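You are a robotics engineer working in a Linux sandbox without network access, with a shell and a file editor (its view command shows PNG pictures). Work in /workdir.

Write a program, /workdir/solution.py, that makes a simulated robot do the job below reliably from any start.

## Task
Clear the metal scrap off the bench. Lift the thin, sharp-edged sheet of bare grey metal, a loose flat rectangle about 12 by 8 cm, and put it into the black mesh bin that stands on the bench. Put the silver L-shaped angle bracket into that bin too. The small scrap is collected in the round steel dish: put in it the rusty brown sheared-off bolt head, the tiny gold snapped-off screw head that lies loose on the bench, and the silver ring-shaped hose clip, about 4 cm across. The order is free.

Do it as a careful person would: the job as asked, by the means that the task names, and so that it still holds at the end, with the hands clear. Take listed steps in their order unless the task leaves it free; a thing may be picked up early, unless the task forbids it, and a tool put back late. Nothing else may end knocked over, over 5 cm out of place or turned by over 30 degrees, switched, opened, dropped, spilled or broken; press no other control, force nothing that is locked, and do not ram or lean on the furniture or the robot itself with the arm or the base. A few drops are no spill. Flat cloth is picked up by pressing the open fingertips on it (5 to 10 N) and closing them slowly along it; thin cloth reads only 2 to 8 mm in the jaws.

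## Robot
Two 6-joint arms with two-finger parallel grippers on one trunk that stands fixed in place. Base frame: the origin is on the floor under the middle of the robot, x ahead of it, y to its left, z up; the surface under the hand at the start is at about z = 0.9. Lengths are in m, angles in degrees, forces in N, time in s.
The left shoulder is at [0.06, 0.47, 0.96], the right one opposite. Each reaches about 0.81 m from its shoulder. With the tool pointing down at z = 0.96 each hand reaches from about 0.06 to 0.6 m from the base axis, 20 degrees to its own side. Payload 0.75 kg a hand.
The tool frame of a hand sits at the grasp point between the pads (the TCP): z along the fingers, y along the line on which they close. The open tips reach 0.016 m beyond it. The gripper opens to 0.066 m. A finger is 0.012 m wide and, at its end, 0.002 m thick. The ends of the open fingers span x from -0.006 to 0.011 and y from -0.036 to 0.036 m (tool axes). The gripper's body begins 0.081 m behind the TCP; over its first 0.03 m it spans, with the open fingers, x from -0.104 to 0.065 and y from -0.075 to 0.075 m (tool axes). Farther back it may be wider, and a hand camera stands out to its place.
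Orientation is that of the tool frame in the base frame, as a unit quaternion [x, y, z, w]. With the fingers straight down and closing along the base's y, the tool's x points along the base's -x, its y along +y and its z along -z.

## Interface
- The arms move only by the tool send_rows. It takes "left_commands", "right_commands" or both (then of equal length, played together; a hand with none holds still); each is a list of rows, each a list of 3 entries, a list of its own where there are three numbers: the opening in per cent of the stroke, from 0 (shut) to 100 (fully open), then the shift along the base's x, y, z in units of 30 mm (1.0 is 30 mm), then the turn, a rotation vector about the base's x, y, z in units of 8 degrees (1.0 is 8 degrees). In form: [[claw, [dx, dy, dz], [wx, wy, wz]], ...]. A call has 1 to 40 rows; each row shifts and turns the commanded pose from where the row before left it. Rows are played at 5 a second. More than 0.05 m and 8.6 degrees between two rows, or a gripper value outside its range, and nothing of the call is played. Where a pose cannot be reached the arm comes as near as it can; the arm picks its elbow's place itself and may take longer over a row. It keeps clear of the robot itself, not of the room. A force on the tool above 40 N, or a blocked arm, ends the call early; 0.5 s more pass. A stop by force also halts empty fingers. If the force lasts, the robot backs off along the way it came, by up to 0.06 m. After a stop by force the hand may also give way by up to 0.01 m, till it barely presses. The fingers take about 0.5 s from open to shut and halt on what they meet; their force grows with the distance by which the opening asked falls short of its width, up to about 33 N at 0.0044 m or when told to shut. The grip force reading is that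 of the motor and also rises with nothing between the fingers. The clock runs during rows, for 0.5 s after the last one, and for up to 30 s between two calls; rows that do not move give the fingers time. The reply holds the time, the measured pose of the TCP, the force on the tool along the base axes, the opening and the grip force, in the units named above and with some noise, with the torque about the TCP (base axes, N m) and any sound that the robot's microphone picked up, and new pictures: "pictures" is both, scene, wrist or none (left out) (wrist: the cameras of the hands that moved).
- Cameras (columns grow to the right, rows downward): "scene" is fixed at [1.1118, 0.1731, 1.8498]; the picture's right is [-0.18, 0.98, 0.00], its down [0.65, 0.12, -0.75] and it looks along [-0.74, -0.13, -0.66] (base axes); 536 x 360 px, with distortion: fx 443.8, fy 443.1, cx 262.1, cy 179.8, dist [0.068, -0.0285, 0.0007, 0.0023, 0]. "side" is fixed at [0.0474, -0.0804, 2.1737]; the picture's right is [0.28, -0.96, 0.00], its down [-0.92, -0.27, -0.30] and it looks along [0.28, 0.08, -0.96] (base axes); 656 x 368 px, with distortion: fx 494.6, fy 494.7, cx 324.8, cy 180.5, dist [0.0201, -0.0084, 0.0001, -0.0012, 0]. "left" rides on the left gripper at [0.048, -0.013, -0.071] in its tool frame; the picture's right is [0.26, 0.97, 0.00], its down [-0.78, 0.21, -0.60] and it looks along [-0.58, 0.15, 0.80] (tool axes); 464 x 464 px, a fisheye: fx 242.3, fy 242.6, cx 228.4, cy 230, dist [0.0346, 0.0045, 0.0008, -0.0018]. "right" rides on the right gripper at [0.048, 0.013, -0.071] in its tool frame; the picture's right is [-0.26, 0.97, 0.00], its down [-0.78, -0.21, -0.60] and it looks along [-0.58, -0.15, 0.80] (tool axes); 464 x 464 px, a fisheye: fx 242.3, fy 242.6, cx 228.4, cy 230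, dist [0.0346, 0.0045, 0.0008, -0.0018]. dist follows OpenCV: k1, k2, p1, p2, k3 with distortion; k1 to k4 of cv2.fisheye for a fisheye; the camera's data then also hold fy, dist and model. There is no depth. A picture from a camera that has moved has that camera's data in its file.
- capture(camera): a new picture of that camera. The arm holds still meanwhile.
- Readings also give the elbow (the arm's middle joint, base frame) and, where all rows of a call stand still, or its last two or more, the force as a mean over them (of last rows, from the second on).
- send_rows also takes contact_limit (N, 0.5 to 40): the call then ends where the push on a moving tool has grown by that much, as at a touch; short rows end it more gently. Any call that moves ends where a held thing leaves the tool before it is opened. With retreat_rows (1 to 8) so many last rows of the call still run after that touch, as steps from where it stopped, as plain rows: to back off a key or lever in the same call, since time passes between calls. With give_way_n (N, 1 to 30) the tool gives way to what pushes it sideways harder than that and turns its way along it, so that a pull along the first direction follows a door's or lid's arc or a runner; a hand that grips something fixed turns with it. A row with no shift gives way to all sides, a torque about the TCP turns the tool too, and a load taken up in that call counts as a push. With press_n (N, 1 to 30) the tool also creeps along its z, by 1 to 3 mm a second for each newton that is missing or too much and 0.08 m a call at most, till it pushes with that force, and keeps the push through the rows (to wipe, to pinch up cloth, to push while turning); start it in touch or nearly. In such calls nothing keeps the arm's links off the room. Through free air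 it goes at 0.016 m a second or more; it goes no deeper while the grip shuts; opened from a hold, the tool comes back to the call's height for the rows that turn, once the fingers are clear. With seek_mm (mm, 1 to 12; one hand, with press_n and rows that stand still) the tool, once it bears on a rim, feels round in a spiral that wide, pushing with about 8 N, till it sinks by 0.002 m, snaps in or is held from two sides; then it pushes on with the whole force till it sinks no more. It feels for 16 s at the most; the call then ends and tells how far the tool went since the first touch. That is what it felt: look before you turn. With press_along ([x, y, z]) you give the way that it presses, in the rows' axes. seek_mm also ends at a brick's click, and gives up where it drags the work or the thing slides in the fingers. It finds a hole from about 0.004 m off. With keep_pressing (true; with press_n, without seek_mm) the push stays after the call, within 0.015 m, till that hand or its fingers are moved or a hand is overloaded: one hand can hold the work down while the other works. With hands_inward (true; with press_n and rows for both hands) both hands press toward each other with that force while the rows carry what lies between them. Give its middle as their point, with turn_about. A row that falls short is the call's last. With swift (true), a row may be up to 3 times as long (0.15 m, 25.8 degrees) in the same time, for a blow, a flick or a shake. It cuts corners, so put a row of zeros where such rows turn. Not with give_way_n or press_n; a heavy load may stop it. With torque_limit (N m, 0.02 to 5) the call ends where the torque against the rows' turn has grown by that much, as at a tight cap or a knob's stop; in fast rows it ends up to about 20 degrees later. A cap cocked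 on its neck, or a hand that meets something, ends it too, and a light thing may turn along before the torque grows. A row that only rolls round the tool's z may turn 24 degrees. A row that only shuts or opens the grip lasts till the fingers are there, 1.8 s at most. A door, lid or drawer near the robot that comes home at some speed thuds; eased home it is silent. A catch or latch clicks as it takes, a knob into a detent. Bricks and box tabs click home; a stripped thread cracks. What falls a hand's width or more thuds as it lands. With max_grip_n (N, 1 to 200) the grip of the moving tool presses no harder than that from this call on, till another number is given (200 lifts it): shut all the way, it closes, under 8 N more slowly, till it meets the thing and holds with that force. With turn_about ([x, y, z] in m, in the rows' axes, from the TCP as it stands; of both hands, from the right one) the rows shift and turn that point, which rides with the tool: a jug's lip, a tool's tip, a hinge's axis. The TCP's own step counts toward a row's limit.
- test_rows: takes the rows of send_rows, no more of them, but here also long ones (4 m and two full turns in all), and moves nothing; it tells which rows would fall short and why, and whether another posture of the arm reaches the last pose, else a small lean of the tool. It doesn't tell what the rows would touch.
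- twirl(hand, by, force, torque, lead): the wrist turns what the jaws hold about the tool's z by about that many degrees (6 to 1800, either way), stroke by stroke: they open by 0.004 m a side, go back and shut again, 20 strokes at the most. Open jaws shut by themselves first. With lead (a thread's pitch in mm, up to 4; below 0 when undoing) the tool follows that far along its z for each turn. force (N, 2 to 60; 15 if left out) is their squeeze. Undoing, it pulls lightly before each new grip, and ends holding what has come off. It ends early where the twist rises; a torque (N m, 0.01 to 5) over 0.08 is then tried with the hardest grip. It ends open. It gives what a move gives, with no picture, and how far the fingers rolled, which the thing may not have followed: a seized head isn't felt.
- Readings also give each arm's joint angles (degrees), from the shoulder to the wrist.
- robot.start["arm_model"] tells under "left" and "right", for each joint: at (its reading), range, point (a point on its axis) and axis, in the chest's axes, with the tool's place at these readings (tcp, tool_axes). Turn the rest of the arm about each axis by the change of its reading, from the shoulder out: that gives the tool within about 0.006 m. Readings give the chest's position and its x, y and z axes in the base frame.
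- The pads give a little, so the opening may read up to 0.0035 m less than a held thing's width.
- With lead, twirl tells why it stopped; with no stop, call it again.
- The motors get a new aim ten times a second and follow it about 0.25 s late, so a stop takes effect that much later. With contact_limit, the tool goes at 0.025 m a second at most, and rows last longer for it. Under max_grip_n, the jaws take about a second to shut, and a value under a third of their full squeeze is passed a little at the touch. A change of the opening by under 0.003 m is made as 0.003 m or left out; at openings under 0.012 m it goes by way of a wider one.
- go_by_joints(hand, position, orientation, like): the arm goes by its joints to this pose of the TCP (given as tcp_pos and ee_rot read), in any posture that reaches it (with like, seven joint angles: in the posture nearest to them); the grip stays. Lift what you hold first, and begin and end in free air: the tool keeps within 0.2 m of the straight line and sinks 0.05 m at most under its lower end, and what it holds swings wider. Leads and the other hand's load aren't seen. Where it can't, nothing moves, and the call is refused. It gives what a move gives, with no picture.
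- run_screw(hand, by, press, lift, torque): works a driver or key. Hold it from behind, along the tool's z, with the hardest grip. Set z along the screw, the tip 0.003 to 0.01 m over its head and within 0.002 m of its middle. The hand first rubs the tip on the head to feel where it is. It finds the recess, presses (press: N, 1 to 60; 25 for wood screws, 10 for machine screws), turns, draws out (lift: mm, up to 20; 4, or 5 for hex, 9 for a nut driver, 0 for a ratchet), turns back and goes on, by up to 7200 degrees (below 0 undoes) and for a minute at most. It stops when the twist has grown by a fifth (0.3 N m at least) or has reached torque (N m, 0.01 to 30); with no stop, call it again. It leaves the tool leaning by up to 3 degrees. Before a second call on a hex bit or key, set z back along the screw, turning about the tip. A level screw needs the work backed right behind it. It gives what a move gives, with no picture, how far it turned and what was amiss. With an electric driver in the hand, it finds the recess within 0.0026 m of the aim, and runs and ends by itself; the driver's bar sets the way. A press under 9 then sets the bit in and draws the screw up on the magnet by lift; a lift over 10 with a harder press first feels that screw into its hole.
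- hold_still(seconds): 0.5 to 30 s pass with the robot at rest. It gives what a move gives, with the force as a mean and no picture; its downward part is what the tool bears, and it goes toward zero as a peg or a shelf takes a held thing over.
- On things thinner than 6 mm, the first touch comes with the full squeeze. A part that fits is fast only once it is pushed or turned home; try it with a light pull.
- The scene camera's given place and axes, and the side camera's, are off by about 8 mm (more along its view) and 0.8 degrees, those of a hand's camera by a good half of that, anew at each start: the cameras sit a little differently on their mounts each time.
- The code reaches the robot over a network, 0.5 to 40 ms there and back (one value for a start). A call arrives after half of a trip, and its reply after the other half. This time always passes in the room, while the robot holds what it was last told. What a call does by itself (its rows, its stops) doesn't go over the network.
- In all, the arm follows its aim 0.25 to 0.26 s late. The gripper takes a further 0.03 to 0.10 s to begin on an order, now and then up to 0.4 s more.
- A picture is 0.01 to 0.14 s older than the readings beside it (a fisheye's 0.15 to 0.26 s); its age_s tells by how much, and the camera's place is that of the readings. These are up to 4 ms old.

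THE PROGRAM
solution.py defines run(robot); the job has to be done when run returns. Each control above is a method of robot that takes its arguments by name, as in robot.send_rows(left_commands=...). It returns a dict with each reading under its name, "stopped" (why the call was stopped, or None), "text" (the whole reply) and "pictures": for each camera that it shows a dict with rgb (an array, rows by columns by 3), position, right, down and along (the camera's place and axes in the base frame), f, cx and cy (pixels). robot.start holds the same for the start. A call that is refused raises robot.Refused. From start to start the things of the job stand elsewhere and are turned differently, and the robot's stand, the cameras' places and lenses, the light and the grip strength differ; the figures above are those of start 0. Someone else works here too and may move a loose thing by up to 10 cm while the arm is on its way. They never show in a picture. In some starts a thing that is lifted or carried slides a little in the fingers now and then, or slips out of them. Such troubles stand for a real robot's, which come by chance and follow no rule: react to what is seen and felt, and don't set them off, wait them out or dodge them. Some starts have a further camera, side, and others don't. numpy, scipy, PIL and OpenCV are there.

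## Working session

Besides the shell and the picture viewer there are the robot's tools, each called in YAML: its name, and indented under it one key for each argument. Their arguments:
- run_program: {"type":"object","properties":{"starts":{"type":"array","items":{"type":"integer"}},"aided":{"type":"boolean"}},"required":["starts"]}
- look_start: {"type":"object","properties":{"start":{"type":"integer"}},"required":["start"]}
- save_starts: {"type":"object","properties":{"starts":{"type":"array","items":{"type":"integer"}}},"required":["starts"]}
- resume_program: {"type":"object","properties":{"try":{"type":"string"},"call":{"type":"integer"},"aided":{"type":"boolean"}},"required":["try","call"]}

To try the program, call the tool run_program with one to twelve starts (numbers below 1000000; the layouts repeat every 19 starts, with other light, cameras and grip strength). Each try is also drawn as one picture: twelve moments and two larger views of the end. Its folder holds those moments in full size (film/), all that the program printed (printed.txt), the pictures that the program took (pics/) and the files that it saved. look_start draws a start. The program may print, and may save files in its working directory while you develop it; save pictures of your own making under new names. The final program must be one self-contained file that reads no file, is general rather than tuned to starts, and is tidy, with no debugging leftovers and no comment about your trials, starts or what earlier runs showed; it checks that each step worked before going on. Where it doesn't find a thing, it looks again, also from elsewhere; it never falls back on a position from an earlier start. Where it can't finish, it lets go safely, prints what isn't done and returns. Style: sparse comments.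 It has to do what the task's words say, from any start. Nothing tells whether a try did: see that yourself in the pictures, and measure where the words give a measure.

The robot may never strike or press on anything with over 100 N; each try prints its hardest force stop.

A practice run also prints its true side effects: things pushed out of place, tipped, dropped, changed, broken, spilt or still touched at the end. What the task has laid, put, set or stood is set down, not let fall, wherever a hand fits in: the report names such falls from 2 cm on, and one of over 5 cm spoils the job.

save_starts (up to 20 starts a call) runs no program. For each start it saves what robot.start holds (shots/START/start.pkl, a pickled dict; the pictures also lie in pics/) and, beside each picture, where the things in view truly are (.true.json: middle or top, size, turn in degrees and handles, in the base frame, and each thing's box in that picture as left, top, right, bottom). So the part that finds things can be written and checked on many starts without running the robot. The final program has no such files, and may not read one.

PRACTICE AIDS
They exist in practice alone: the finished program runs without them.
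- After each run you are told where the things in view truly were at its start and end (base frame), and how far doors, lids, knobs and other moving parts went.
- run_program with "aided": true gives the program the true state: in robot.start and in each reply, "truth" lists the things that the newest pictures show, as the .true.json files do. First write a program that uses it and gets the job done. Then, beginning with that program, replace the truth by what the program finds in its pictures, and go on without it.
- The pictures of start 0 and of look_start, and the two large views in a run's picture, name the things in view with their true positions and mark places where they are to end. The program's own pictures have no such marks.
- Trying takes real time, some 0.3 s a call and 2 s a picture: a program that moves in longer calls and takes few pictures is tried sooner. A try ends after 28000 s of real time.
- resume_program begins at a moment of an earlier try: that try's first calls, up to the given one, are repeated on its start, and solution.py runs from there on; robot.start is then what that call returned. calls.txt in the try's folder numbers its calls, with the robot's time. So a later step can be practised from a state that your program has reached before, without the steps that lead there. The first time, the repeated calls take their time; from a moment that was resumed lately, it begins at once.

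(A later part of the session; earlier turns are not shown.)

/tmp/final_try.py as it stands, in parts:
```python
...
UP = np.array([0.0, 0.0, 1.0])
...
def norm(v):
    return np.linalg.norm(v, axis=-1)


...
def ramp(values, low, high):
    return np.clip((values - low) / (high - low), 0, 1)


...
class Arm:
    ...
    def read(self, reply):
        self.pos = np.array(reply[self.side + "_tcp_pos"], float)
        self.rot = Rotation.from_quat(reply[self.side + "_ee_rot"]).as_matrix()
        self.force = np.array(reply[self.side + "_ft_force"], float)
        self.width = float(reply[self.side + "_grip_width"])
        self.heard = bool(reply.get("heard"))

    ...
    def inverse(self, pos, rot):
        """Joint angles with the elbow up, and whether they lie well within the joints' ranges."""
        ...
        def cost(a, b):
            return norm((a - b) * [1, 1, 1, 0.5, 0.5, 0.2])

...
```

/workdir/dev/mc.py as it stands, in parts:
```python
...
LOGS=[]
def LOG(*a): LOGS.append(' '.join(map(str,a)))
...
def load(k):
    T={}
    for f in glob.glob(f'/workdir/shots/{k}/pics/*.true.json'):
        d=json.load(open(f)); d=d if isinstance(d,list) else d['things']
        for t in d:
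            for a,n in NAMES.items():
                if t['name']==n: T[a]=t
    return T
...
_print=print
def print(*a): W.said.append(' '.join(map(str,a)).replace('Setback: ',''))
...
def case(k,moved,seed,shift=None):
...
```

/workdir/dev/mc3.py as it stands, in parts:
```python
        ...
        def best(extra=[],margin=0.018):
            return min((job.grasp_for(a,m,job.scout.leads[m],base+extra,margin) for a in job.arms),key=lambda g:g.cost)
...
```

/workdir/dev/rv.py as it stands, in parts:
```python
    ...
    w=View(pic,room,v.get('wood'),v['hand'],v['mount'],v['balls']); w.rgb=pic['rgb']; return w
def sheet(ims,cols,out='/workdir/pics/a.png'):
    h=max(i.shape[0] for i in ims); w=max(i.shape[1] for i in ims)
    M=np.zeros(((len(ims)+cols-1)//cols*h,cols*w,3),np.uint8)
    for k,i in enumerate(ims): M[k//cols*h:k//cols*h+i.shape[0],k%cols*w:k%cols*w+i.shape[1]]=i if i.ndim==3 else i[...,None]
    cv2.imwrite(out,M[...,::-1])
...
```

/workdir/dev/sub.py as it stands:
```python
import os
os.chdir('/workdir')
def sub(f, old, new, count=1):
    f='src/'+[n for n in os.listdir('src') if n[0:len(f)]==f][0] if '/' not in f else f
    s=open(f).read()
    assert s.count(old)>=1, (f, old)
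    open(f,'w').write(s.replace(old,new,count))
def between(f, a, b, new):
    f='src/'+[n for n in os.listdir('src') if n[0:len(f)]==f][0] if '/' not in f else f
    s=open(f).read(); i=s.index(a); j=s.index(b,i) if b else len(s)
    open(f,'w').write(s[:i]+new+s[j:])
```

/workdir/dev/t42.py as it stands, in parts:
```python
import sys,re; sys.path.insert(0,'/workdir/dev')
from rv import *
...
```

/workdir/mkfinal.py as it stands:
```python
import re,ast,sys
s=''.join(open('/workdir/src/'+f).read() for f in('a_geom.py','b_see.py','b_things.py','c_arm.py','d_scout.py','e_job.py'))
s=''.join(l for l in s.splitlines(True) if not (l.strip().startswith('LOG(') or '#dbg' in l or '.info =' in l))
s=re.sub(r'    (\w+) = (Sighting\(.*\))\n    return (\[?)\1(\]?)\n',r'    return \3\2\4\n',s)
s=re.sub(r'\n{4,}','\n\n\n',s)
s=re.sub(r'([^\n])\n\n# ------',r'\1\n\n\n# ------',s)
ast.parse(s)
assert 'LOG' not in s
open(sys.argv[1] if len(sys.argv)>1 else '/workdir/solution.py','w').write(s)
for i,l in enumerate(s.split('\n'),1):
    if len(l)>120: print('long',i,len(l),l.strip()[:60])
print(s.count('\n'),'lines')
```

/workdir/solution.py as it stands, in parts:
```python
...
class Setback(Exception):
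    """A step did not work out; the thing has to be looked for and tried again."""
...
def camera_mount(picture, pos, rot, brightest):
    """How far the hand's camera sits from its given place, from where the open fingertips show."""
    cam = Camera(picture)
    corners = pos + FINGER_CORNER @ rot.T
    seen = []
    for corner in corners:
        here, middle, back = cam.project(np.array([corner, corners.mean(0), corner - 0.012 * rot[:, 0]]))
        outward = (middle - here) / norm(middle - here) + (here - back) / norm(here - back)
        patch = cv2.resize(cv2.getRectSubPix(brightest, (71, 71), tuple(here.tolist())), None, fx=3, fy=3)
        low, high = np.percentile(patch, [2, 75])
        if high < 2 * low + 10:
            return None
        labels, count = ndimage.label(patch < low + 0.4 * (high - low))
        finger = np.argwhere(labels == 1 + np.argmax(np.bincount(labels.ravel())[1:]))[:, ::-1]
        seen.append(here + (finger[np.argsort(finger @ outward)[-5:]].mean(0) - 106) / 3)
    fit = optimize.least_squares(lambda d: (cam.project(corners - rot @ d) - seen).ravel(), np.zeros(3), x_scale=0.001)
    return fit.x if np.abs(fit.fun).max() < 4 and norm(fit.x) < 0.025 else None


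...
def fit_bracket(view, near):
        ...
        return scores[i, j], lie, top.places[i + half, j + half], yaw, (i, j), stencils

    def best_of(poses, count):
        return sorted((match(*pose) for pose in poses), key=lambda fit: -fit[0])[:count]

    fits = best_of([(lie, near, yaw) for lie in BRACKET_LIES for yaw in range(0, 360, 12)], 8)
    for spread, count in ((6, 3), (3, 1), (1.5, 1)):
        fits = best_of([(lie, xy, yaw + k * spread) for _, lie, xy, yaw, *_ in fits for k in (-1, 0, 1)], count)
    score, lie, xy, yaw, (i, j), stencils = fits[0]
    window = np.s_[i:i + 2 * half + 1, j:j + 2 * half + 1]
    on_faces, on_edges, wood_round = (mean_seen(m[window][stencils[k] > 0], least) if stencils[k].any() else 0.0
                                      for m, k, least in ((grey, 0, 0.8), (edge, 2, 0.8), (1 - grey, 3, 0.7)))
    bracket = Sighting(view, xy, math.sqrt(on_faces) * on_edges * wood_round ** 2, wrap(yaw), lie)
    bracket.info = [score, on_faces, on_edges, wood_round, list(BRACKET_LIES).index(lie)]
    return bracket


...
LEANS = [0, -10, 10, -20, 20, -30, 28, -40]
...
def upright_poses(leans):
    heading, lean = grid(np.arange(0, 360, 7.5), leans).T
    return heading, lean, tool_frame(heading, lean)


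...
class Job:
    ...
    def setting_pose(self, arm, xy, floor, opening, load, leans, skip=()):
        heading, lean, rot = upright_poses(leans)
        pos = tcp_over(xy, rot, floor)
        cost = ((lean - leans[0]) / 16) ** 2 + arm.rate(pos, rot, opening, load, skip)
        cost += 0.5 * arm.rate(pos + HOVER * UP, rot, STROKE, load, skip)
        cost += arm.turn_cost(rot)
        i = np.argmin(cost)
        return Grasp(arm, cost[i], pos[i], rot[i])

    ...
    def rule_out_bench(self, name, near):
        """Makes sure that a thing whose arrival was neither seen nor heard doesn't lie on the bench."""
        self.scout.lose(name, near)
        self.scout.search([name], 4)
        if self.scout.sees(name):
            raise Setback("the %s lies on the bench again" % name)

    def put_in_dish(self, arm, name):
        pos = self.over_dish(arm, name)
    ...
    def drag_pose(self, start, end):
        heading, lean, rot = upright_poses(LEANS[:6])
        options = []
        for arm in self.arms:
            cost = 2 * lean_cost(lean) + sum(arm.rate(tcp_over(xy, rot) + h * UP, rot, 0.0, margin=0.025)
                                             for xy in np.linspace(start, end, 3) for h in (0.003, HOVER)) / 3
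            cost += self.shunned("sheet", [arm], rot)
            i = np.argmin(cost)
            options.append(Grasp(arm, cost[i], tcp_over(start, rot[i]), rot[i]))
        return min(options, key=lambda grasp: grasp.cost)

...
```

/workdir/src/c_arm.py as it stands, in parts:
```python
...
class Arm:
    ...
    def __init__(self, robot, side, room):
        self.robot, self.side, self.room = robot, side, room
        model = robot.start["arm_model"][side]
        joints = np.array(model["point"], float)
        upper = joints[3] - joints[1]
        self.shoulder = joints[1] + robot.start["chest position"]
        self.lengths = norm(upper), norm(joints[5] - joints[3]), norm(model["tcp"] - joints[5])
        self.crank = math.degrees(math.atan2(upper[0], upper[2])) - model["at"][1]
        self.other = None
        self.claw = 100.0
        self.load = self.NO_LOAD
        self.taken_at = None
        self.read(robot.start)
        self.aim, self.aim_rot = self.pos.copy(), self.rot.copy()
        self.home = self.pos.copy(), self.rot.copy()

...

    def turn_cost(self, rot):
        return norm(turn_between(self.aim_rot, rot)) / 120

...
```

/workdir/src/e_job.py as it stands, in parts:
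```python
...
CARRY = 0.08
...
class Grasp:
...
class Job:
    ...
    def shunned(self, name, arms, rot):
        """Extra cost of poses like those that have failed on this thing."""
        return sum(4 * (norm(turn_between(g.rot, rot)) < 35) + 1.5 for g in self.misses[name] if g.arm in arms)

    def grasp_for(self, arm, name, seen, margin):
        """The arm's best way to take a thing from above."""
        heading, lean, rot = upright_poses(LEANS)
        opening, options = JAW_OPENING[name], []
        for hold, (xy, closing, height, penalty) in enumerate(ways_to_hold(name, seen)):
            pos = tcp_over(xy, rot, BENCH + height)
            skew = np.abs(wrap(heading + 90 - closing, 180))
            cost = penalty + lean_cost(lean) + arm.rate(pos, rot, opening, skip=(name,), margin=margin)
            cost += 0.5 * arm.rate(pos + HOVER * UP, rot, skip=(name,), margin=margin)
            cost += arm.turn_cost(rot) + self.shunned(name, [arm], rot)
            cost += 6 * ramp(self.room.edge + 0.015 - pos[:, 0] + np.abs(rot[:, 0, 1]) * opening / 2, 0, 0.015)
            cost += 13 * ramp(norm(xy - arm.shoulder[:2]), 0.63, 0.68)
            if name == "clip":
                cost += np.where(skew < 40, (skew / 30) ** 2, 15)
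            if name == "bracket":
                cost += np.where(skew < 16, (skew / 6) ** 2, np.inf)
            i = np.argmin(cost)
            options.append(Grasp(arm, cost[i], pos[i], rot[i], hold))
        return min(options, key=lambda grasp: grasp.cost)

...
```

```bash
cd /workdir; python - <<'EOF'
import sys; sys.path.insert(0,'/workdir/dev')
from sub import *
sub('e','''            cost += 13 * ramp(norm(xy - arm.shoulder[:2]), 0.63, 0.68)
''','')
sub('e','''            cost += arm.turn_cost(rot) + self.shunned(name, [arm], rot)
''','''            cost += arm.turn_cost(rot) + arm.overreach(pos + CARRY * UP, rot) + self.shunned(name, [arm], rot)
''')
sub('c','''    def turn_cost(self, rot):''','''    def overreach(self, pos, rot):
        """Extra cost far out, where the arm sags and its joints' friction reads as a large force."""
        bend = self.inverse(pos, rot)[0][..., 2]
        return 13 * ramp(norm(pos[..., :2] - self.shoulder[:2]), 0.63, 0.68) + 4 * ramp(-bend, -48, -30)

    def turn_cost(self, rot):''')
EOF
cat > dev/t43.py <<'EOF'
import sys; sys.argv=['x']; exec(open('/workdir/dev/mc.py').read().split("if __name__")[0])
for k in range(19):
    res=case(k,None,k)
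    hv=[' '.join(l.split()[1:4])+' L'+l.split(']')[1].split()[0] for l in LOGS if l.startswith('hover')]
    _print(res[:8],res.split('relays')[1].split(' gap')[0],' | '.join(hv),flush=True)
EOF
python dev/t43.py
```

```text
ok   L0  [] clip left 1.5 L0.0 | bolt left 0.4 L0.0 | screw left 7.2 L20.0 | bracket right 2.4 L0.0
ok   L1  [] clip left 6.8 L0.0 | bolt left 0.2 L0.0 | screw left 0.1 L0.0 | bracket right 7.2 L30.0
ok   L2  [] clip left 0.7 L0.0 | bolt left 0.2 L0.0 | screw left 3.3 L20.0 | bracket right 0.5 L0.0
ok   L3  ['bracket'] clip left 5.8 L10.0 | bolt left 0.0 L0.0 | screw left 2.0 L10.0 | bracket right 0.8 L0.0 | bracket left 3.3 L10.0
ok   L4  [] clip left 0.9 L0.0 | bolt left 1.0 L10.0 | screw left 1.0 L10.0 | bracket right 1.0 L0.0
ok   L5  [] clip left 1.0 L0.0 | bolt left 0.1 L0.0 | screw left 3.0 L20.0 | bracket right 1.6 L0.0
ok   L6  [] clip left 3.4 L10.0 | bolt left 0.1 L0.0 | screw left 4.6 L10.0 | bracket right 1.8 L0.0
ok   L7  ['bracket'] clip left 4.7 L20.0 | bolt left 0.0 L0.0 | screw left 3.4 L0.0 | bracket right 0.7 L0.0 | bracket left 3.2 L10.0
ok   L8  [] clip left 3.8 L10.0 | bolt left 0.2 L0.0 | screw left 7.3 L40.0 | bracket right 0.2 L0.0
ok   L9  ['screw'] clip left 0.7 L0.0 | bolt left 0.2 L0.0 | screw right 2.4 L10.0 | screw left 1.4 L10.0 | bracket right 1.2 L0.0
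ok   L10 [] clip left 0.6 L0.0 | bolt left 0.4 L0.0 | screw left 8.0 L40.0 | bracket right 1.0 L0.0
ok   L11 ['bracket'] clip left 3.2 L0.0 | bolt left 0.0 L0.0 | screw left 0.3 L0.0 | bracket right 1.1 L0.0 | bracket left 3.5 L10.0
ok   L12 [] clip left 7.3 L30.0 | bolt left 0.3 L0.0 | screw left 5.1 L0.0 | bracket right 1.2 L0.0
ok   L13 ['screw'] clip left 1.7 L10.0 | bolt left 0.3 L0.0 | screw right 6.4 L40.0 | screw left 0.9 L10.0 | bracket right 6.0 L30.0
ok   L14 [] clip left 0.7 L0.0 | bolt left 0.1 L0.0 | screw left 3.4 L20.0 | bracket right 1.2 L0.0
ok   L15 [] clip left 3.5 L20.0 | bolt left 1.3 L10.0 | screw left 3.5 L10.0 | bracket right 0.0 L0.0
ok   L16 [] clip left 4.3 L20.0 | bolt left 0.1 L0.0 | screw left 3.8 L20.0 | bracket right 0.3 L0.0
ok   L17 ['bracket'] clip left 2.8 L20.0 | bolt left 1.0 L10.0 | screw left 4.7 L30.0 | bracket right 0.7 L0.0 | bracket left 6.9 L40.0
ok   L18 ['bracket'] clip left 1.2 L0.0 | bolt left 3.7 L0.0 | screw left 5.3 L10.0 | bracket right 1.0 L0.0 | bracket left 3.8 L10.0
```

```bash
cd /workdir; cat > dev/t44.py <<'EOF'
import sys; sys.argv=['x']; exec(open('/workdir/dev/mc.py').read().split("if __name__")[0])
_sd=Job.set_down
def sd(self,arm,name,pos):
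    q=arm.inverse(arm.pos,arm.rot)[0]
    LOG('SD',name[:2]+arm.side[0],'e%d'%q[2],'L%d'%round(np.degrees(np.arccos(-arm.rot[2,2])))); _sd(self,arm,name,pos)
Job.set_down=sd
_gr=Job.grip
def gr(self,arm,name,load):
    q=arm.inverse(arm.pos+CARRY*UP,arm.rot)[0]
    if name!='sheet': LOG('SD','^'+name[:2]+arm.side[0],'e%d'%q[2],'L%d'%round(np.degrees(np.arccos(-arm.rot[2,2]))))
    _gr(self,arm,name,load)
Job.grip=gr
for k in range(19):
    res=case(k,None,k)
    _print(res[:8],' | '.join(l[3:] for l in LOGS if l.startswith('SD')),flush=True)
EOF
python dev/t44.py > /tmp/a.txt & mkdir -p /tmp/src2; cp src/* /tmp/src2/; python - <<'EOF'
f='/tmp/src2/e_job.py'; s=open(f).read()
old='''        cost += arm.turn_cost(rot)
        i = np.argmin(cost)
        return Grasp(arm, cost[i], pos[i], rot[i])

    def dish_pose'''
assert old in s
open(f,'w').write(s.replace(old,old.replace('arm.turn_cost(rot)','arm.turn_cost(rot) + arm.overreach(pos + CARRY * UP, rot)')))
EOF
SRC=/tmp/src2/ python dev/t44.py > /tmp/b.txt; wait; cat /tmp/a.txt; echo; diff /tmp/a.txt /tmp/b.txt | grep '^>'
```

```text
ok   L0  ^cll e64 L0 | cll e43 L10 | ^bol e69 L0 | bol e48 L0 | ^scl e45 L20 | scl e41 L10 | ^brr e91 L0
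ok   L1  ^cll e57 L0 | cll e72 L0 | ^bol e102 L0 | bol e85 L0 | ^scl e79 L0 | scl e80 L0 | ^brr e83 L30
ok   L2  ^cll e78 L0 | cll e57 L0 | ^bol e94 L0 | bol e74 L0 | ^scl e48 L20 | scl e67 L0 | ^brr e74 L0
ok   L3  ^cll e112 L10 | cll e70 L0 | ^bol e112 L0 | bol e84 L0 | ^scl e79 L10 | scl e78 L10 | ^brr e72 L0 | brr e38 L0 | ^brl e50 L10
ok   L4  ^cll e57 L0 | cll e44 L10 | ^bol e47 L10 | bol e52 L0 | ^scl e57 L10 | scl e41 L0 | ^brr e78 L0
ok   L5  ^cll e70 L0 | cll e52 L10 | ^bol e94 L0 | bol e59 L0 | ^scl e55 L20 | scl e50 L0 | ^brr e74 L0
ok   L6  ^cll e90 L10 | cll e54 L0 | ^bol e100 L0 | bol e72 L0 | ^scl e41 L10 | scl e65 L0 | ^brr e78 L0
ok   L7  ^cll e97 L20 | cll e77 L0 | ^bol e115 L0 | bol e90 L0 | ^scl e107 L0 | scl e88 L0 | ^brr e76 L0 | brr e38 L0 | ^brl e50 L10
ok   L8  ^cll e60 L10 | cll e79 L0 | ^bol e102 L0 | bol e91 L0 | ^scl e52 L40 | scl e87 L0 | ^brr e102 L0
ok   L9  ^cll e65 L0 | cll e51 L10 | ^bol e107 L0 | bol e57 L0 | ^scr e101 L10 | scr e39 L10 | ^scl e59 L10 | scl e45 L0 | ^brr e103 L0
ok   L10 ^cll e114 L0 | cll e73 L0 | ^bol e116 L0 | bol e80 L10 | ^scl e122 L40 | scl e70 L20 | ^brr e65 L0
ok   L11 ^cll e109 L0 | cll e75 L0 | ^bol e119 L0 | bol e87 L0 | ^scl e112 L0 | scl e86 L0 | ^brr e78 L0 | brr e38 L0 | ^brl e46 L10
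ok   L12 ^cll e56 L30 | cll e60 L0 | ^bol e88 L0 | bol e76 L0 | ^scl e61 L0 | scl e68 L0 | ^brr e102 L0
ok   L13 ^cll e54 L10 | cll e54 L10 | ^bol e99 L0 | bol e60 L0 | ^scr e79 L40 | scr e47 L40 | ^scl e58 L10 | scl e52 L0 | ^brr e77 L30
ok   L14 ^cll e76 L0 | cll e47 L10 | ^bol e92 L0 | bol e54 L0 | ^scl e48 L20 | scl e42 L0 | ^brr e86 L0
ok   L15 ^cll e47 L20 | cll e57 L0 | ^bol e46 L10 | bol e74 L0 | ^scl e48 L10 | scl e67 L0 | ^brr e85 L0
ok   L16 ^cll e47 L20 | cll e39 L10 | ^bol e89 L0 | bol e47 L0 | ^scl e42 L20 | scl e44 L10 | ^brr e88 L0
ok   L17 ^cll e112 L20 | cll e46 L10 | ^bol e74 L10 | bol e69 L10 | ^scl e84 L30 | scl e64 L20 | ^brr e68 L0 | brr e52 L0 | ^brl e54 L40
ok   L18 ^cll e105 L0 | cll e70 L0 | ^bol e125 L0 | bol e84 L0 | ^scl e100 L10 | scl e82 L0 | ^brr e82 L0 | brr e38 L0 | ^brl e50 L10

> ok   L0  ^cll e64 L0 | cll e60 L20 | ^bol e69 L0 | bol e64 L10 | ^scl e45 L20 | scl e53 L20 | ^brr e91 L0
> ok   L4  ^cll e57 L0 | cll e61 L20 | ^bol e47 L10 | bol e52 L0 | ^scl e57 L10 | scl e52 L10 | ^brr e78 L0
> ok   L5  ^cll e70 L0 | cll e52 L10 | ^bol e94 L0 | bol e59 L0 | ^scl e55 L20 | scl e55 L10 | ^brr e74 L0
> ok   L9  ^cll e65 L0 | cll e51 L10 | ^bol e107 L0 | bol e57 L0 | ^scr e101 L10 | scr e48 L10 | ^scl e57 L0 | scl e53 L10 | ^brr e103 L0
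> ok   L13 ^cll e54 L10 | cll e54 L10 | ^bol e99 L0 | bol e60 L0 | ^scr e79 L40 | scr e50 L40 | ^scl e55 L0 | scl e52 L0 | ^brr e77 L30
> ok   L14 ^cll e76 L0 | cll e49 L10 | ^bol e92 L0 | bol e54 L0 | ^scl e48 L20 | scl e50 L10 | ^brr e86 L0
> ok   L16 ^cll e47 L20 | cll e55 L20 | ^bol e89 L0 | bol e63 L10 | ^scl e42 L20 | scl e51 L10 | ^brr e88 L0
> ok   L17 ^cll e112 L20 | cll e55 L0 | ^bol e74 L10 | bol e69 L10 | ^scl e84 L30 | scl e64 L20 | ^brr e68 L0 | brr e38 L0 | ^brl e43 L20
```

```bash
cd /workdir; python mkfinal.py; grep -n -i -E "LOG|dbg|\.info|truth|pickle|open\(|trial|start [0-9]|run [0-9]|__import__" solution.py; python -m pyflakes solution.py 2>&1 | head; python - <<'EOF'
import ast,re,collections
s=open('/workdir/solution.py').read(); t=ast.parse(s)
names=collections.Counter(re.findall(r'\b\w+\b',s))
for n in ast.walk(t):
    if isinstance(n,(ast.FunctionDef,ast.ClassDef)) and names[n.name]<2 and not n.name.startswith('__'): print('unused def',n.name)
    if isinstance(n,ast.Name) and isinstance(n.ctx,ast.Store) and names[n.id]<2: print('unused name',n.id,n.lineno)
    if isinstance(n,ast.Attribute) and isinstance(n.ctx,ast.Store) and names[n.attr]<2: print('unused attr',n.attr,n.lineno)
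for f in ast.walk(t):
    if isinstance(f,ast.FunctionDef):
        st={n.id for n in ast.walk(f) if isinstance(n,ast.Name) and isinstance(n.ctx,ast.Store)}|{a.arg for a in f.args.args}
        ld={n.id for n in ast.walk(f) if isinstance(n,ast.Name) and isinstance(n.ctx,ast.Load)}
        if st-ld-{'_','self'}: print('unused local',f.name,st-ld-{'_','self'})
EOF
grep -n "#" solution.py; tail -32 solution.py
```

```text
1663 lines
136:        soft = np.log(cv2.GaussianBlur(rgb, (0, 0), 0.8) + 4.0)
137:        self.light = np.log(cv2.GaussianBlur(rgb, (0, 0), 0.5).mean(-1) + 4.0)
python3.13: No module named pyflakes
unused def run
unused local camera_mount {'count'}
unused local fit_bracket {'score'}
unused local setting_pose {'heading'}
unused local drag_pose {'heading'}
82:# ---------------------------------------------------------------- pictures
269:# ---------------------------------------------------------------- finding things
582:# ---------------------------------------------------------------- arms
878:# ---------------------------------------------------------------- keeping track
1105:# ---------------------------------------------------------------- the job
1185:    # -- choosing poses
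1275:    # -- taking from above
1367:    # -- putting away
1481:    # -- the sheet
1592:    # -- the whole
        self.done.add(name)

    def work(self):
        attempt(self.scout.begin)
        attempt(self.scout.search, FINDERS)
        for name in list(FINDERS) * 2:
            for _ in range(4):
                setback = name not in self.done and attempt(self.clear, name)
                if setback:
                    attempt(self.recover, name)
                if isinstance(setback, Blocked):
                    break
        for arm in self.arms:
            attempt(arm.park)


def attempt(step, *args):
    """Runs a step and gives back what went wrong, if anything did."""
    try:
        step(*args)
    except Exception as setback:
        print("Setback: %s." % setback)
        return setback
    return None


def run(robot):
    job = Job(robot)
    with np.errstate(invalid="ignore"):
        job.work()
    missing = [name for name in FINDERS if name not in job.done]
    print("Not done: " + ", ".join(missing) if missing else "All the scrap is cleared.")
```

```bash
cd /workdir; python - <<'EOF'
import sys; sys.path.insert(0,'/workdir/dev')
from sub import *
sub('b_see','labels, count = ndimage.label','labels, _ = ndimage.label')
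sub('b_t','    score, lie, xy, yaw, (i, j), stencils = fits[0]','    _, lie, xy, yaw, (i, j), stencils = fits[0]')
sub('b_t','bracket.info = [score, on_faces','bracket.info = [fits[0][0], on_faces')
sub('e','        heading, lean, rot = upright_poses(leans)','        _, lean, rot = upright_poses(leans)')
sub('e','        heading, lean, rot = upright_poses(LEANS[:6])','        _, lean, rot = upright_poses(LEANS[:6])')
sub('e','''            raise Setback("the %s lies on the bench again" % name)
''','''            raise Setback("the %s lies on the bench again" % name)
        print("The %s is off the bench, but its arrival could not be confirmed." % name)
''')
EOF
python mkfinal.py; sed -n '/def take_sheet/,/# -- the whole/p' solution.py; sed -n '/def drag_sheet/,/def take_sheet/p' solution.py; md5sum solution.py; cp solution.py dev/final_a.txt
```

```text
1664 lines
    def take_sheet(self):
        """Slides the sheet part way over the bench's edge and pinches it there by its faces."""
        arm, y = self.choose_pinch(self.scout.leads["sheet"])
        for _ in range(7):
            sheet, edge = self.view_sheet()
            inset = sheet.xy[0] - (self.room.edge if edge is None else edge)
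            if edge is not None and inset < SHEET_INSET + 0.008 and abs(sheet.xy[1] - y) < 0.03:
                break
            last_leg = edge is not None and inset < 0.075 and abs(sheet.xy[1] - y) < 0.025
            goal = [sheet.xy[0] - inset + SHEET_INSET, sheet.xy[1]] if last_leg else [sheet.xy[0] - inset + 0.052, y]
            self.drag_sheet(sheet.xy, np.array(goal))
        else:
            raise Setback("the sheet would not slide to the edge")
        pos, rot = self.pinch_pose(arm, sheet.xy[1])
        pos[2] += PINCH_LIFTS[self.failed_pinches % len(PINCH_LIFTS)]
        arm.go(pos - 0.075 * AHEAD + 0.05 * UP, rot)
        self.failed_pinches += 1
        arm.jaws(PINCH_OPENING)
        arm.shift(-0.04 * UP)
        arm.settle(pos - 0.06 * AHEAD, 0.003, 5)
        if not arm.feel(AHEAD, pos, 0.035, 0.035):
            raise Setback("the lower finger did not find the bench's edge")
        arm.settle(arm.pos - 0.006 * AHEAD, 0.002, 3)
        self.grip(arm, "sheet", sheet_load(rot, inset, sheet.yaw))
        self.failed_pinches -= 1
        arm.rise(BENCH + 0.04)
        inward = 0.04 * (AHEAD + UP)
        roomy = arm.gaps(arm.inverse(arm.pos + inward, rot)[0])[0] > 0.025
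        arm.shift(inward if roomy else 0.04 * UP)
        check_hold(arm, "sheet")
        return arm

    # -- the whole
    def drag_sheet(self, start, end):
        """Presses the shut fingertips on the sheet and slides it."""
        press = np.array([0.012, 0.0]) if end[0] < self.room.edge + 0.04 else np.zeros(2)
        pose = self.drag_pose(start + press, end + press)
        if not np.isfinite(pose.cost):
            raise Setback("no hand can slide the sheet")
        arm = pose.arm
        seen, _ = self.look_from(pose, "sheet")
        if norm(seen.xy - start) > 0.03:
            return
        arm.jaws(0.0)
        pos = tcp_over(seen.xy + press, pose.rot, BENCH + 0.003)
        arm.sink(pos + 0.022 * UP)
        if not arm.feel(-UP, pos):
            raise Setback("the fingers felt no sheet")
        view = self.scout.hand_view(arm)
        if middling(around(view, view.grey, arm.pos[:2], arm.pos[2] - TIP, (0.012, 0.02))) < 0.3:
            raise Setback("the sheet is no longer under the hand")
        arm.shift(-0.005 * UP)
        goal, slack = arm.pos[:2] + (end - start) * (1 + WRIST_GIVE / norm(end - start)), arm.aim - arm.pos
        for _ in range(12):
            left = goal - arm.pos[:2]
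            if abs(left[0]) < 0.0015 and abs(left[1]) < 0.01:
                break
            arm.shift(at(left * min(0.75, 0.05 / norm(left)), 0.0), 0.008)
        arm.shift(at(slack - (arm.aim - arm.pos), 0.0))
        arm.rise(pos[2] + 0.05)
        arm.jaws(STROKE)
        seen.xy = seen.xy + end - start

    def take_sheet(self):
9575edce6a34c5071ef0e328bcdfa531  solution.py
```

run_program:
  starts: [471,472,473,474,475,476,477,478,479,480,483,488]

```text
start 471: the program ran to its end; ended at 424 s after 342 calls; force stops 0; side effects: none; picture: runs/029_start471/film.png
truly, at the start (base frame, m): box cover plate middle [0.38, -0.37, 0.901], turned -90.0 degrees; waste paper basket middle [0.533, -0.165, 1.045], turned 86.0 degrees; angle bracket middle [0.469, -0.482, 0.925], turned 89.0 degrees; sheared bolt head middle [0.451, 0.074, 0.905], turned 1.0 degrees; steel parts dish middle [0.477, 0.216, 0.921], turned 11.0 degrees; snapped screw head middle [0.373, 0.014, 0.904], turned -56.0 degrees; hose clip middle [0.281, -0.046, 0.906], turned 100.0 degrees
truly, at the end (base frame, m): box cover plate middle [0.507, -0.143, 0.905], turned -52.0 degrees; waste paper basket middle [0.531, -0.165, 1.045], turned 85.0 degrees; angle bracket middle [0.602, -0.147, 0.929], turned 73.0 degrees; sheared bolt head middle [0.452, 0.235, 0.919], turned -34.0 degrees; steel parts dish middle [0.477, 0.214, 0.921], turned 11.0 degrees; snapped screw head middle [0.447, 0.194, 0.918], turned -12.0 degrees; hose clip middle [0.502, 0.212, 0.92], turned 107.0 degrees
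truly, parts that move: purple case lid turns from 0 (shut) to 191 (open) degrees: 190.6 at the start, 190.6 to 190.6 on the way, 190.6 at the end; clear bit cover turns from 0 (shut) to 200 (open) degrees: 200 at the start, 200 to 200 on the way, 200 at the end; gauge spindle turns from 0 (shut) to 122 (open) degrees: 0 at the start, 0 to 0 on the way, 0 at the end; red peak hand turns from 0 (shut) to 124 (open) degrees: 0 at the start, 0 to 0 on the way, 0 at the end
Setback: the screw is no longer under the hand.
All the scrap is cleared.

start 472: the program ran to its end; ended at 377 s after 302 calls; force stops 0; side effects: none; picture: runs/029_start472/film.png
truly, at the start (base frame, m): box cover plate middle [0.43, -0.42, 0.901], turned -90.0 degrees; waste paper basket middle [0.606, -0.248, 1.045], turned 0.0 degrees; angle bracket middle [0.438, -0.559, 0.925], turned 104.0 degrees; sheared bolt head middle [0.408, 0.26, 0.905], turned -40.0 degrees; steel parts dish middle [0.536, 0.184, 0.921], turned -82.0 degrees; snapped screw head middle [0.372, -0.049, 0.904], turned 111.0 degrees; hose clip middle [0.443, 0.015, 0.906], turned -10.0 degrees
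truly, at the end (base frame, m): box cover plate middle [0.608, -0.279, 0.905], turned 125.0 degrees; waste paper basket middle [0.607, -0.25, 1.045], turned 0.0 degrees; angle bracket middle [0.601, -0.201, 0.906], turned -169.0 degrees; sheared bolt head middle [0.51, 0.208, 0.919], turned -31.0 degrees; steel parts dish middle [0.536, 0.184, 0.921], turned -81.0 degrees; snapped screw head middle [0.511, 0.168, 0.918], turned 72.0 degrees; hose clip middle [0.561, 0.182, 0.92], turned 44.0 degrees
truly, parts that move: purple case lid turns from 0 (shut) to 191 (open) degrees: 190.6 at the start, 190.6 to 190.6 on the way, 190.6 at the end; clear bit cover turns from 0 (shut) to 200 (open) degrees: 200 at the start, 200 to 200 on the way, 200 at the end
All the scrap is cleared.

start 473: the program ran to its end; ended at 504 s after 362 calls; force stops 0; side effects: none; picture: runs/029_start473/film.png
truly, at the start (base frame, m): box cover plate middle [0.43, -0.17, 0.901], turned -90.0 degrees; waste paper basket middle [0.566, 0.1, 1.045], turned 89.0 degrees; angle bracket middle [0.523, -0.325, 0.925], turned 54.0 degrees; sheared bolt head middle [0.511, 0.445, 0.905], turned 27.0 degrees; steel parts dish middle [0.541, 0.333, 0.921], turned 83.0 degrees; snapped screw head middle [0.375, 0.129, 0.904], turned 90.0 degrees; hose clip middle [0.337, 0.217, 0.906], turned 60.0 degrees
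truly, at the end (base frame, m): box cover plate middle [0.601, 0.12, 0.905], turned -49.0 degrees; waste paper basket middle [0.569, 0.096, 1.045], turned 89.0 degrees; angle bracket middle [0.505, 0.109, 0.921], turned -108.0 degrees; steel parts dish middle [0.54, 0.333, 0.921], turned 82.0 degrees; hose clip middle [0.553, 0.346, 0.92], turned 155.0 degrees
truly, parts that move: purple case lid turns from 0 (shut) to 191 (open) degrees: 190.6 at the start, 190.6 to 190.6 on the way, 190.6 at the end; clear bit cover turns from 0 (shut) to 200 (open) degrees: 200 at the start, 200 to 200 on the way, 200 at the end; gauge spindle turns from 0 (shut) to 122 (open) degrees: 0 at the start, 0 to 0 on the way, 0 at the end; red peak hand turns from 0 (shut) to 124 (open) degrees: 0 at the start, 0 to 0 on the way, 0 at the end
All the scrap is cleared.

start 474: the program ran to its end; ended at 468 s after 341 calls; force stops 0; side effects: none; picture: runs/029_start474/film.png
truly, at the start (base frame, m): box cover plate middle [0.38, -0.12, 0.901], turned -90.0 degrees; waste paper basket middle [0.53, 0.1, 1.045], turned -90.0 degrees; angle bracket middle [0.459, -0.278, 0.925], turned 56.0 degrees; sheared bolt head middle [0.255, 0.357, 0.905], turned -8.0 degrees; steel parts dish middle [0.5, 0.37, 0.921], turned -90.0 degrees; snapped screw head middle [0.257, 0.148, 0.904], turned 48.0 degrees; hose clip middle [0.38, 0.365, 0.906], turned -136.0 degrees; ten millimetre washer middle [0.57, -0.615, 0.901], turned -65.0 degrees; ten millimetre nut middle [0.6, -0.565, 0.904], turned -90.0 degrees
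truly, at the end (base frame, m): box cover plate middle [0.566, 0.114, 0.905], turned -49.0 degrees; waste paper basket middle [0.532, 0.099, 1.045], turned -90.0 degrees; angle bracket middle [0.512, 0.06, 0.921], turned 26.0 degrees; steel parts dish middle [0.5, 0.37, 0.921], turned -90.0 degrees; hose clip middle [0.513, 0.373, 0.92], turned -110.0 degrees; ten millimetre washer middle [0.57, -0.615, 0.901], turned -65.0 degrees; ten millimetre nut middle [0.6, -0.565, 0.904], turned -90.0 degrees
truly, parts that move: clear bit cover turns from 0 (shut) to 200 (open) degrees: 200 at the start, 200 to 200 on the way, 200 at the end; purple case lid turns from 0 (shut) to 191 (open) degrees: 190.6 at the start, 190.6 to 190.6 on the way, 190.6 at the end; gauge spindle turns from 0 (shut) to 122 (open) degrees: 0 at the start, 0 to 0 on the way, 0 at the end; red peak hand turns from 0 (shut) to 124 (open) degrees: 0 at the start, 0 to 0 on the way, 0 at the end
All the scrap is cleared.

start 475: the program ran to its end; ended at 437 s after 328 calls; force stops 0; side effects: none; picture: runs/029_start475/film.png
truly, at the start (base frame, m): box cover plate middle [0.38, -0.42, 0.901], turned -90.0 degrees; waste paper basket middle [0.517, -0.136, 1.045], turned 179.0 degrees; angle bracket middle [0.465, -0.41, 0.925], turned -13.0 degrees; sheared bolt head middle [0.343, 0.09, 0.905], turned -147.0 degrees; steel parts dish middle [0.484, 0.115, 0.921], turned 11.0 degrees; snapped screw head middle [0.26, -0.064, 0.904], turned 51.0 degrees; hose clip middle [0.283, 0.036, 0.906], turned 137.0 degrees
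truly, at the end (base frame, m): box cover plate middle [0.484, -0.125, 0.905], turned -31.0 degrees; waste paper basket middle [0.513, -0.137, 1.045], turned 180.0 degrees; angle bracket middle [0.581, -0.138, 0.929], turned 112.0 degrees; sheared bolt head middle [0.455, 0.134, 0.919], turned -177.0 degrees; steel parts dish middle [0.484, 0.115, 0.921], turned 12.0 degrees; snapped screw head middle [0.458, 0.088, 0.918], turned 145.0 degrees; hose clip middle [0.511, 0.112, 0.92], turned 86.0 degrees
truly, parts that move: clear bit cover turns from 0 (shut) to 200 (open) degrees: 200 at the start, 200 to 200 on the way, 200 at the end; purple case lid turns from 0 (shut) to 191 (open) degrees: 190.6 at the start, 190.6 to 190.6 on the way, 190.6 at the end
All the scrap is cleared.

start 476: the program ran to its end; ended at 410 s after 320 calls; force stops 0; side effects: none; picture: runs/029_start476/film.png
truly, at the start (base frame, m): box cover plate middle [0.38, -0.32, 0.901], turned -90.0 degrees; waste paper basket middle [0.553, -0.115, 1.045], turned 180.0 degrees; angle bracket middle [0.466, -0.317, 0.925], turned -75.0 degrees; sheared bolt head middle [0.296, 0.21, 0.905], turned 175.0 degrees; steel parts dish middle [0.458, 0.262, 0.921], turned -76.0 degrees; snapped screw head middle [0.317, 0.11, 0.904], turned 31.0 degrees; hose clip middle [0.27, 0.011, 0.906], turned 1.0 degrees
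truly, at the end (base frame, m): box cover plate middle [0.585, -0.124, 0.905], turned -165.0 degrees; waste paper basket middle [0.556, -0.115, 1.045], turned 180.0 degrees; angle bracket middle [0.501, -0.173, 0.906], turned -44.0 degrees; sheared bolt head middle [0.431, 0.277, 0.919], turned 176.0 degrees; steel parts dish middle [0.457, 0.26, 0.921], turned -74.0 degrees; snapped screw head middle [0.431, 0.234, 0.918], turned 81.0 degrees; hose clip middle [0.48, 0.253, 0.92], turned 81.0 degrees
truly, parts that move: clear bit cover turns from 0 (shut) to 200 (open) degrees: 200 at the start, 200 to 200 on the way, 200 at the end; purple case lid turns from 0 (shut) to 191 (open) degrees: 190.6 at the start, 190.6 to 190.6 on the way, 190.6 at the end
Setback: the bracket is not where it was seen.
All the scrap is cleared.

start 477: the program ran to its end; ended at 424 s after 333 calls; force stops 0; side effects: none; picture: runs/029_start477/film.png
truly, at the start (base frame, m): box cover plate middle [0.38, -0.32, 0.901], turned -90.0 degrees; waste paper basket middle [0.53, -0.1, 1.045], turned -90.0 degrees; angle bracket middle [0.498, -0.466, 0.925], turned 122.0 degrees; sheared bolt head middle [0.334, 0.2, 0.905], turned -80.0 degrees; steel parts dish middle [0.487, 0.232, 0.921], turned 95.0 degrees; snapped screw head middle [0.322, -0.012, 0.904], turned -75.0 degrees; hose clip middle [0.309, 0.101, 0.906], turned 27.0 degrees
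truly, at the end (base frame, m): box cover plate middle [0.549, -0.092, 0.907], turned -51.0 degrees; waste paper basket middle [0.53, -0.1, 1.045], turned -90.0 degrees; angle bracket middle [0.468, -0.075, 0.929], turned 50.0 degrees; sheared bolt head middle [0.46, 0.251, 0.919], turned -86.0 degrees; steel parts dish middle [0.487, 0.231, 0.921], turned 96.0 degrees; snapped screw head middle [0.461, 0.207, 0.918], turned -49.0 degrees; hose clip middle [0.509, 0.235, 0.92], turned 89.0 degrees
truly, parts that move: purple case lid turns from 0 (shut) to 191 (open) degrees: 190.6 at the start, 190.6 to 190.6 on the way, 190.6 at the end; gauge spindle turns from 0 (shut) to 122 (open) degrees: 0 at the start, 0 to 0 on the way, 0 at the end; red peak hand turns from 0 (shut) to 124 (open) degrees: 0 at the start, 0 to 0 on the way, 0 at the end; clear bit cover turns from 0 (shut) to 200 (open) degrees: 200 at the start, 200 to 200 on the way, 200 at the end
Setback: the screw is no longer under the hand.
Setback: the screw is not where it was seen.
All the scrap is cleared.

start 478: the program ran to its end; ended at 651 s after 440 calls; force stops 0; side effects: none; picture: runs/029_start478/film.png
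truly, at the start (base frame, m): box cover plate middle [0.38, -0.12, 0.901], turned -90.0 degrees; waste paper basket middle [0.508, 0.127, 1.045], turned -174.0 degrees; angle bracket middle [0.461, -0.289, 0.925], turned 157.0 degrees; sheared bolt head middle [0.363, 0.452, 0.905], turned -68.0 degrees; steel parts dish middle [0.502, 0.377, 0.921], turned -70.0 degrees; snapped screw head middle [0.29, 0.095, 0.904], turned -149.0 degrees; hose clip middle [0.272, 0.211, 0.906], turned -147.0 degrees; ten millimetre washer middle [0.57, -0.615, 0.901], turned -65.0 degrees; ten millimetre nut middle [0.6, -0.565, 0.904], turned -90.0 degrees
truly, at the end (base frame, m): box cover plate middle [0.53, 0.139, 0.924], turned 81.0 degrees; waste paper basket middle [0.509, 0.131, 1.045], turned -174.0 degrees; angle bracket middle [0.479, 0.192, 0.921], turned -43.0 degrees; sheared bolt head middle [0.478, 0.401, 0.919], turned -88.0 degrees; steel parts dish middle [0.501, 0.378, 0.921], turned -71.0 degrees; hose clip middle [0.517, 0.382, 0.92], turned -106.0 degrees; ten millimetre washer middle [0.57, -0.615, 0.901], turned -65.0 degrees; ten millimetre nut middle [0.6, -0.565, 0.904], turned -90.0 degrees
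truly, parts that move: clear bit cover turns from 0 (shut) to 200 (open) degrees: 200 at the start, 200 to 200 on the way, 200 at the end; gauge spindle turns from 0 (shut) to 122 (open) degrees: 0 at the start, 0 to 0 on the way, 0 at the end; red peak hand turns from 0 (shut) to 124 (open) degrees: 0 at the start, 0 to 0 on the way, 0 at the end; purple case lid turns from 0 (shut) to 191 (open) degrees: 190.6 at the start, 190.6 to 190.6 on the way, 190.6 at the end
Setback: the left arm did not get there (stopped in row 2 (left hand): the held thing left the tool; the commanded pose is now the measured one).
Setback: no hand gets at the screw.
Setback: no hand gets at the screw.
All the scrap is cleared.

start 479: the program ran to its end; ended at 430 s after 346 calls; force stops 0; side effects: none; picture: runs/029_start479/film.png
truly, at the start (base frame, m): box cover plate middle [0.43, -0.37, 0.901], turned -90.0 degrees; waste paper basket middle [0.556, -0.174, 1.045], turned 3.0 degrees; angle bracket middle [0.513, -0.444, 0.925], turned 41.0 degrees; sheared bolt head middle [0.449, 0.072, 0.905], turned -77.0 degrees; steel parts dish middle [0.549, 0.228, 0.921], turned 11.0 degrees; snapped screw head middle [0.333, 0.007, 0.904], turned -24.0 degrees; hose clip middle [0.367, 0.071, 0.906], turned 179.0 degrees
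truly, at the end (base frame, m): box cover plate middle [0.544, -0.195, 0.905], turned -160.0 degrees; waste paper basket middle [0.558, -0.172, 1.045], turned 2.0 degrees; angle bracket middle [0.52, -0.106, 0.921], turned 98.0 degrees; sheared bolt head middle [0.521, 0.246, 0.919], turned -89.0 degrees; steel parts dish middle [0.549, 0.227, 0.921], turned 12.0 degrees; snapped screw head middle [0.519, 0.204, 0.918], turned 37.0 degrees; hose clip middle [0.559, 0.227, 0.92], turned -73.0 degrees
truly, parts that move: purple case lid turns from 0 (shut) to 191 (open) degrees: 190.6 at the start, 190.6 to 190.6 on the way, 190.6 at the end; clear bit cover turns from 0 (shut) to 200 (open) degrees: 200 at the start, 200 to 200 on the way, 200 at the end; gauge spindle turns from 0 (shut) to 122 (open) degrees: 0 at the start, 0 to 0 on the way, 0 at the end; red peak hand turns from 0 (shut) to 124 (open) degrees: 0 at the start, 0 to 0 on the way, 0 at the end
Setback: the clip is no longer under the hand.
All the scrap is cleared.

start 480: the program ran to its end; ended at 466 s after 358 calls; force stops 0; side effects: none; picture: runs/029_start480/film.png
truly, at the start (base frame, m): box cover plate middle [0.43, -0.37, 0.901], turned -90.0 degrees; waste paper basket middle [0.568, -0.16, 1.045], turned -89.0 degrees; angle bracket middle [0.533, -0.491, 0.925], turned 1.0 degrees; steel parts dish middle [0.521, 0.209, 0.921], turned -174.0 degrees; snapped screw head middle [0.353, -0.026, 0.904], turned 13.0 degrees; hose clip middle [0.342, 0.093, 0.906], turned 15.0 degrees
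truly, at the end (base frame, m): box cover plate middle [0.535, -0.151, 0.907], turned 16.0 degrees; waste paper basket middle [0.564, -0.159, 1.045], turned -89.0 degrees; angle bracket middle [0.495, -0.196, 0.929], turned 114.0 degrees; sheared bolt head middle [0.494, 0.234, 0.919], turned -149.0 degrees; steel parts dish middle [0.521, 0.21, 0.921], turned -173.0 degrees; snapped screw head middle [0.503, 0.199, 0.918], turned -15.0 degrees; hose clip middle [0.555, 0.213, 0.92], turned 68.0 degrees
truly, parts that move: purple case lid turns from 0 (shut) to 191 (open) degrees: 190.6 at the start, 190.6 to 190.6 on the way, 190.6 at the end; clear bit cover turns from 0 (shut) to 200 (open) degrees: 200 at the start, 200 to 200 on the way, 200 at the end; gauge spindle turns from 0 (shut) to 122 (open) degrees: 0 at the start, 0 to 0 on the way, 0 at the end; red peak hand turns from 0 (shut) to 124 (open) degrees: 0 at the start, 0 to 0 on the way, 0 at the end
Setback: the jaws missed the bolt.
All the scrap is cleared.

start 483: the program ran to its end; ended at 473 s after 356 calls; force stops 0; side effects: none; picture: runs/029_start483/film.png
truly, at the start (base frame, m): box cover plate middle [0.38, -0.32, 0.901], turned -90.0 degrees; waste paper basket middle [0.521, -0.111, 1.045], turned -98.0 degrees; angle bracket middle [0.397, -0.435, 0.925], turned -80.0 degrees; sheared bolt head middle [0.326, 0.24, 0.905], turned -19.0 degrees; steel parts dish middle [0.451, 0.299, 0.921], turned -33.0 degrees; snapped screw head middle [0.323, -0.097, 0.904], turned 148.0 degrees; hose clip middle [0.296, -0.002, 0.906], turned -12.0 degrees
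truly, at the end (base frame, m): box cover plate middle [0.508, -0.08, 0.905], turned -119.0 degrees; waste paper basket middle [0.521, -0.109, 1.045], turned -98.0 degrees; angle bracket middle [0.553, -0.184, 0.929], turned 21.0 degrees; sheared bolt head middle [0.427, 0.324, 0.919], turned -91.0 degrees; steel parts dish middle [0.451, 0.301, 0.921], turned -33.0 degrees; snapped screw head middle [0.429, 0.283, 0.918], turned 14.0 degrees; hose clip middle [0.476, 0.304, 0.92], turned 75.0 degrees
truly, parts that move: gauge spindle turns from 0 (shut) to 122 (open) degrees: 0 at the start, 0 to 0 on the way, 0 at the end; red peak hand turns from 0 (shut) to 124 (open) degrees: 0 at the start, 0 to 0 on the way, 0 at the end; purple case lid turns from 0 (shut) to 191 (open) degrees: 190.6 at the start, 190.6 to 190.6 on the way, 190.6 at the end; clear bit cover turns from 0 (shut) to 200 (open) degrees: 200 at the start, 200 to 200 on the way, 200 at the end
Setback: the jaws missed the bolt.
All the scrap is cleared.

start 488: the program ran to its end; ended at 511 s after 375 calls; force stops 0; side effects: none; picture: runs/029_start488/film.png
truly, at the start (base frame, m): box cover plate middle [0.43, -0.37, 0.901], turned -90.0 degrees; waste paper basket middle [0.58, -0.15, 1.045], turned -90.0 degrees; angle bracket middle [0.509, -0.335, 0.925], turned 19.0 degrees; sheared bolt head middle [0.316, 0.213, 0.905], turned 163.0 degrees; steel parts dish middle [0.531, 0.233, 0.921], turned 26.0 degrees; snapped screw head middle [0.415, -0.118, 0.904], turned 166.0 degrees; hose clip middle [0.438, 0.09, 0.906], turned 171.0 degrees
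truly, at the end (base frame, m): box cover plate middle [0.561, -0.164, 0.924], turned -96.0 degrees; waste paper basket middle [0.581, -0.149, 1.045], turned -90.0 degrees; angle bracket middle [0.581, -0.081, 0.921], turned 53.0 degrees; sheared bolt head middle [0.505, 0.251, 0.919], turned 148.0 degrees; steel parts dish middle [0.531, 0.233, 0.921], turned 27.0 degrees; snapped screw head middle [0.502, 0.209, 0.918], turned -118.0 degrees; hose clip middle [0.537, 0.23, 0.92], turned -105.0 degrees
truly, parts that move: purple case lid turns from 0 (shut) to 191 (open) degrees: 190.6 at the start, 190.6 to 190.6 on the way, 190.6 at the end; clear bit cover turns from 0 (shut) to 200 (open) degrees: 200 at the start, 200 to 200 on the way, 200 at the end
All the scrap is cleared.
```

```bash
cd /workdir; ls runs/029_start478 runs/029_start478/pics | head -20; cat runs/029_start478/pics/$(ls runs/029_start478/pics | grep left.json | tail -1) | head -c 700; cat > dev/lastdish.py <<'EOF'
import sys,glob,json,os,cv2,numpy as np
# lastdish.py run:x,y ...   last hand picture taken close over the dish
ims=[]
for a in sys.argv[1:]:
    run,xy=a.split(':'); xy=np.array(xy.split(','),float); best=None
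    for f in sorted(glob.glob(f'/workdir/runs/{run}/pics/*left.json')+glob.glob(f'/workdir/runs/{run}/pics/*right.json'),key=lambda f:int(os.path.basename(f).split('_')[0])):
        if f.endswith('true.json'): continue
        d=json.load(open(f)); p=np.array(d['position'])
        if np.linalg.norm(p[:2]-xy)<0.11 and p[2]<1.11: best=f
    im=cv2.imread(best[:-5]+'.png')[20:330,77:387].copy()
    cv2.putText(im,run[-8:]+' '+os.path.basename(best)[:-5],(3,14),0,0.5,(0,255,0),1); ims.append(im)
cv2.imwrite('/workdir/pics/a.png',np.hstack(ims))
EOF
python dev/lastdish.py 029_start473:0.54,0.333 029_start474:0.5,0.37 029_start478:0.5,0.378
```

```text
runs/029_start478:
calls.txt
film
film.png
pics
printed.txt
solution.py

runs/029_start478/pics:
000_left.json
000_left.png
000_right.json
000_right.png
000_scene.json
000_scene.png
000_side.json
000_side.png
004_right.json
004_right.png
009_left.json
{"position": [0.3367, 0.0164, 1.0433], "right": [0.247, -0.9689, 0.0166], "down": [-0.9249, -0.2306, 0.3022], "along": [-0.2889, -0.0901, -0.953], "f": 242.3, "cx": 228.4, "cy": 230.0, "fy": 242.6, "dist": [0.0346, 0.0045, 0.0008, -0.0018], "model": "fisheye", "age_s": 0.183}
```

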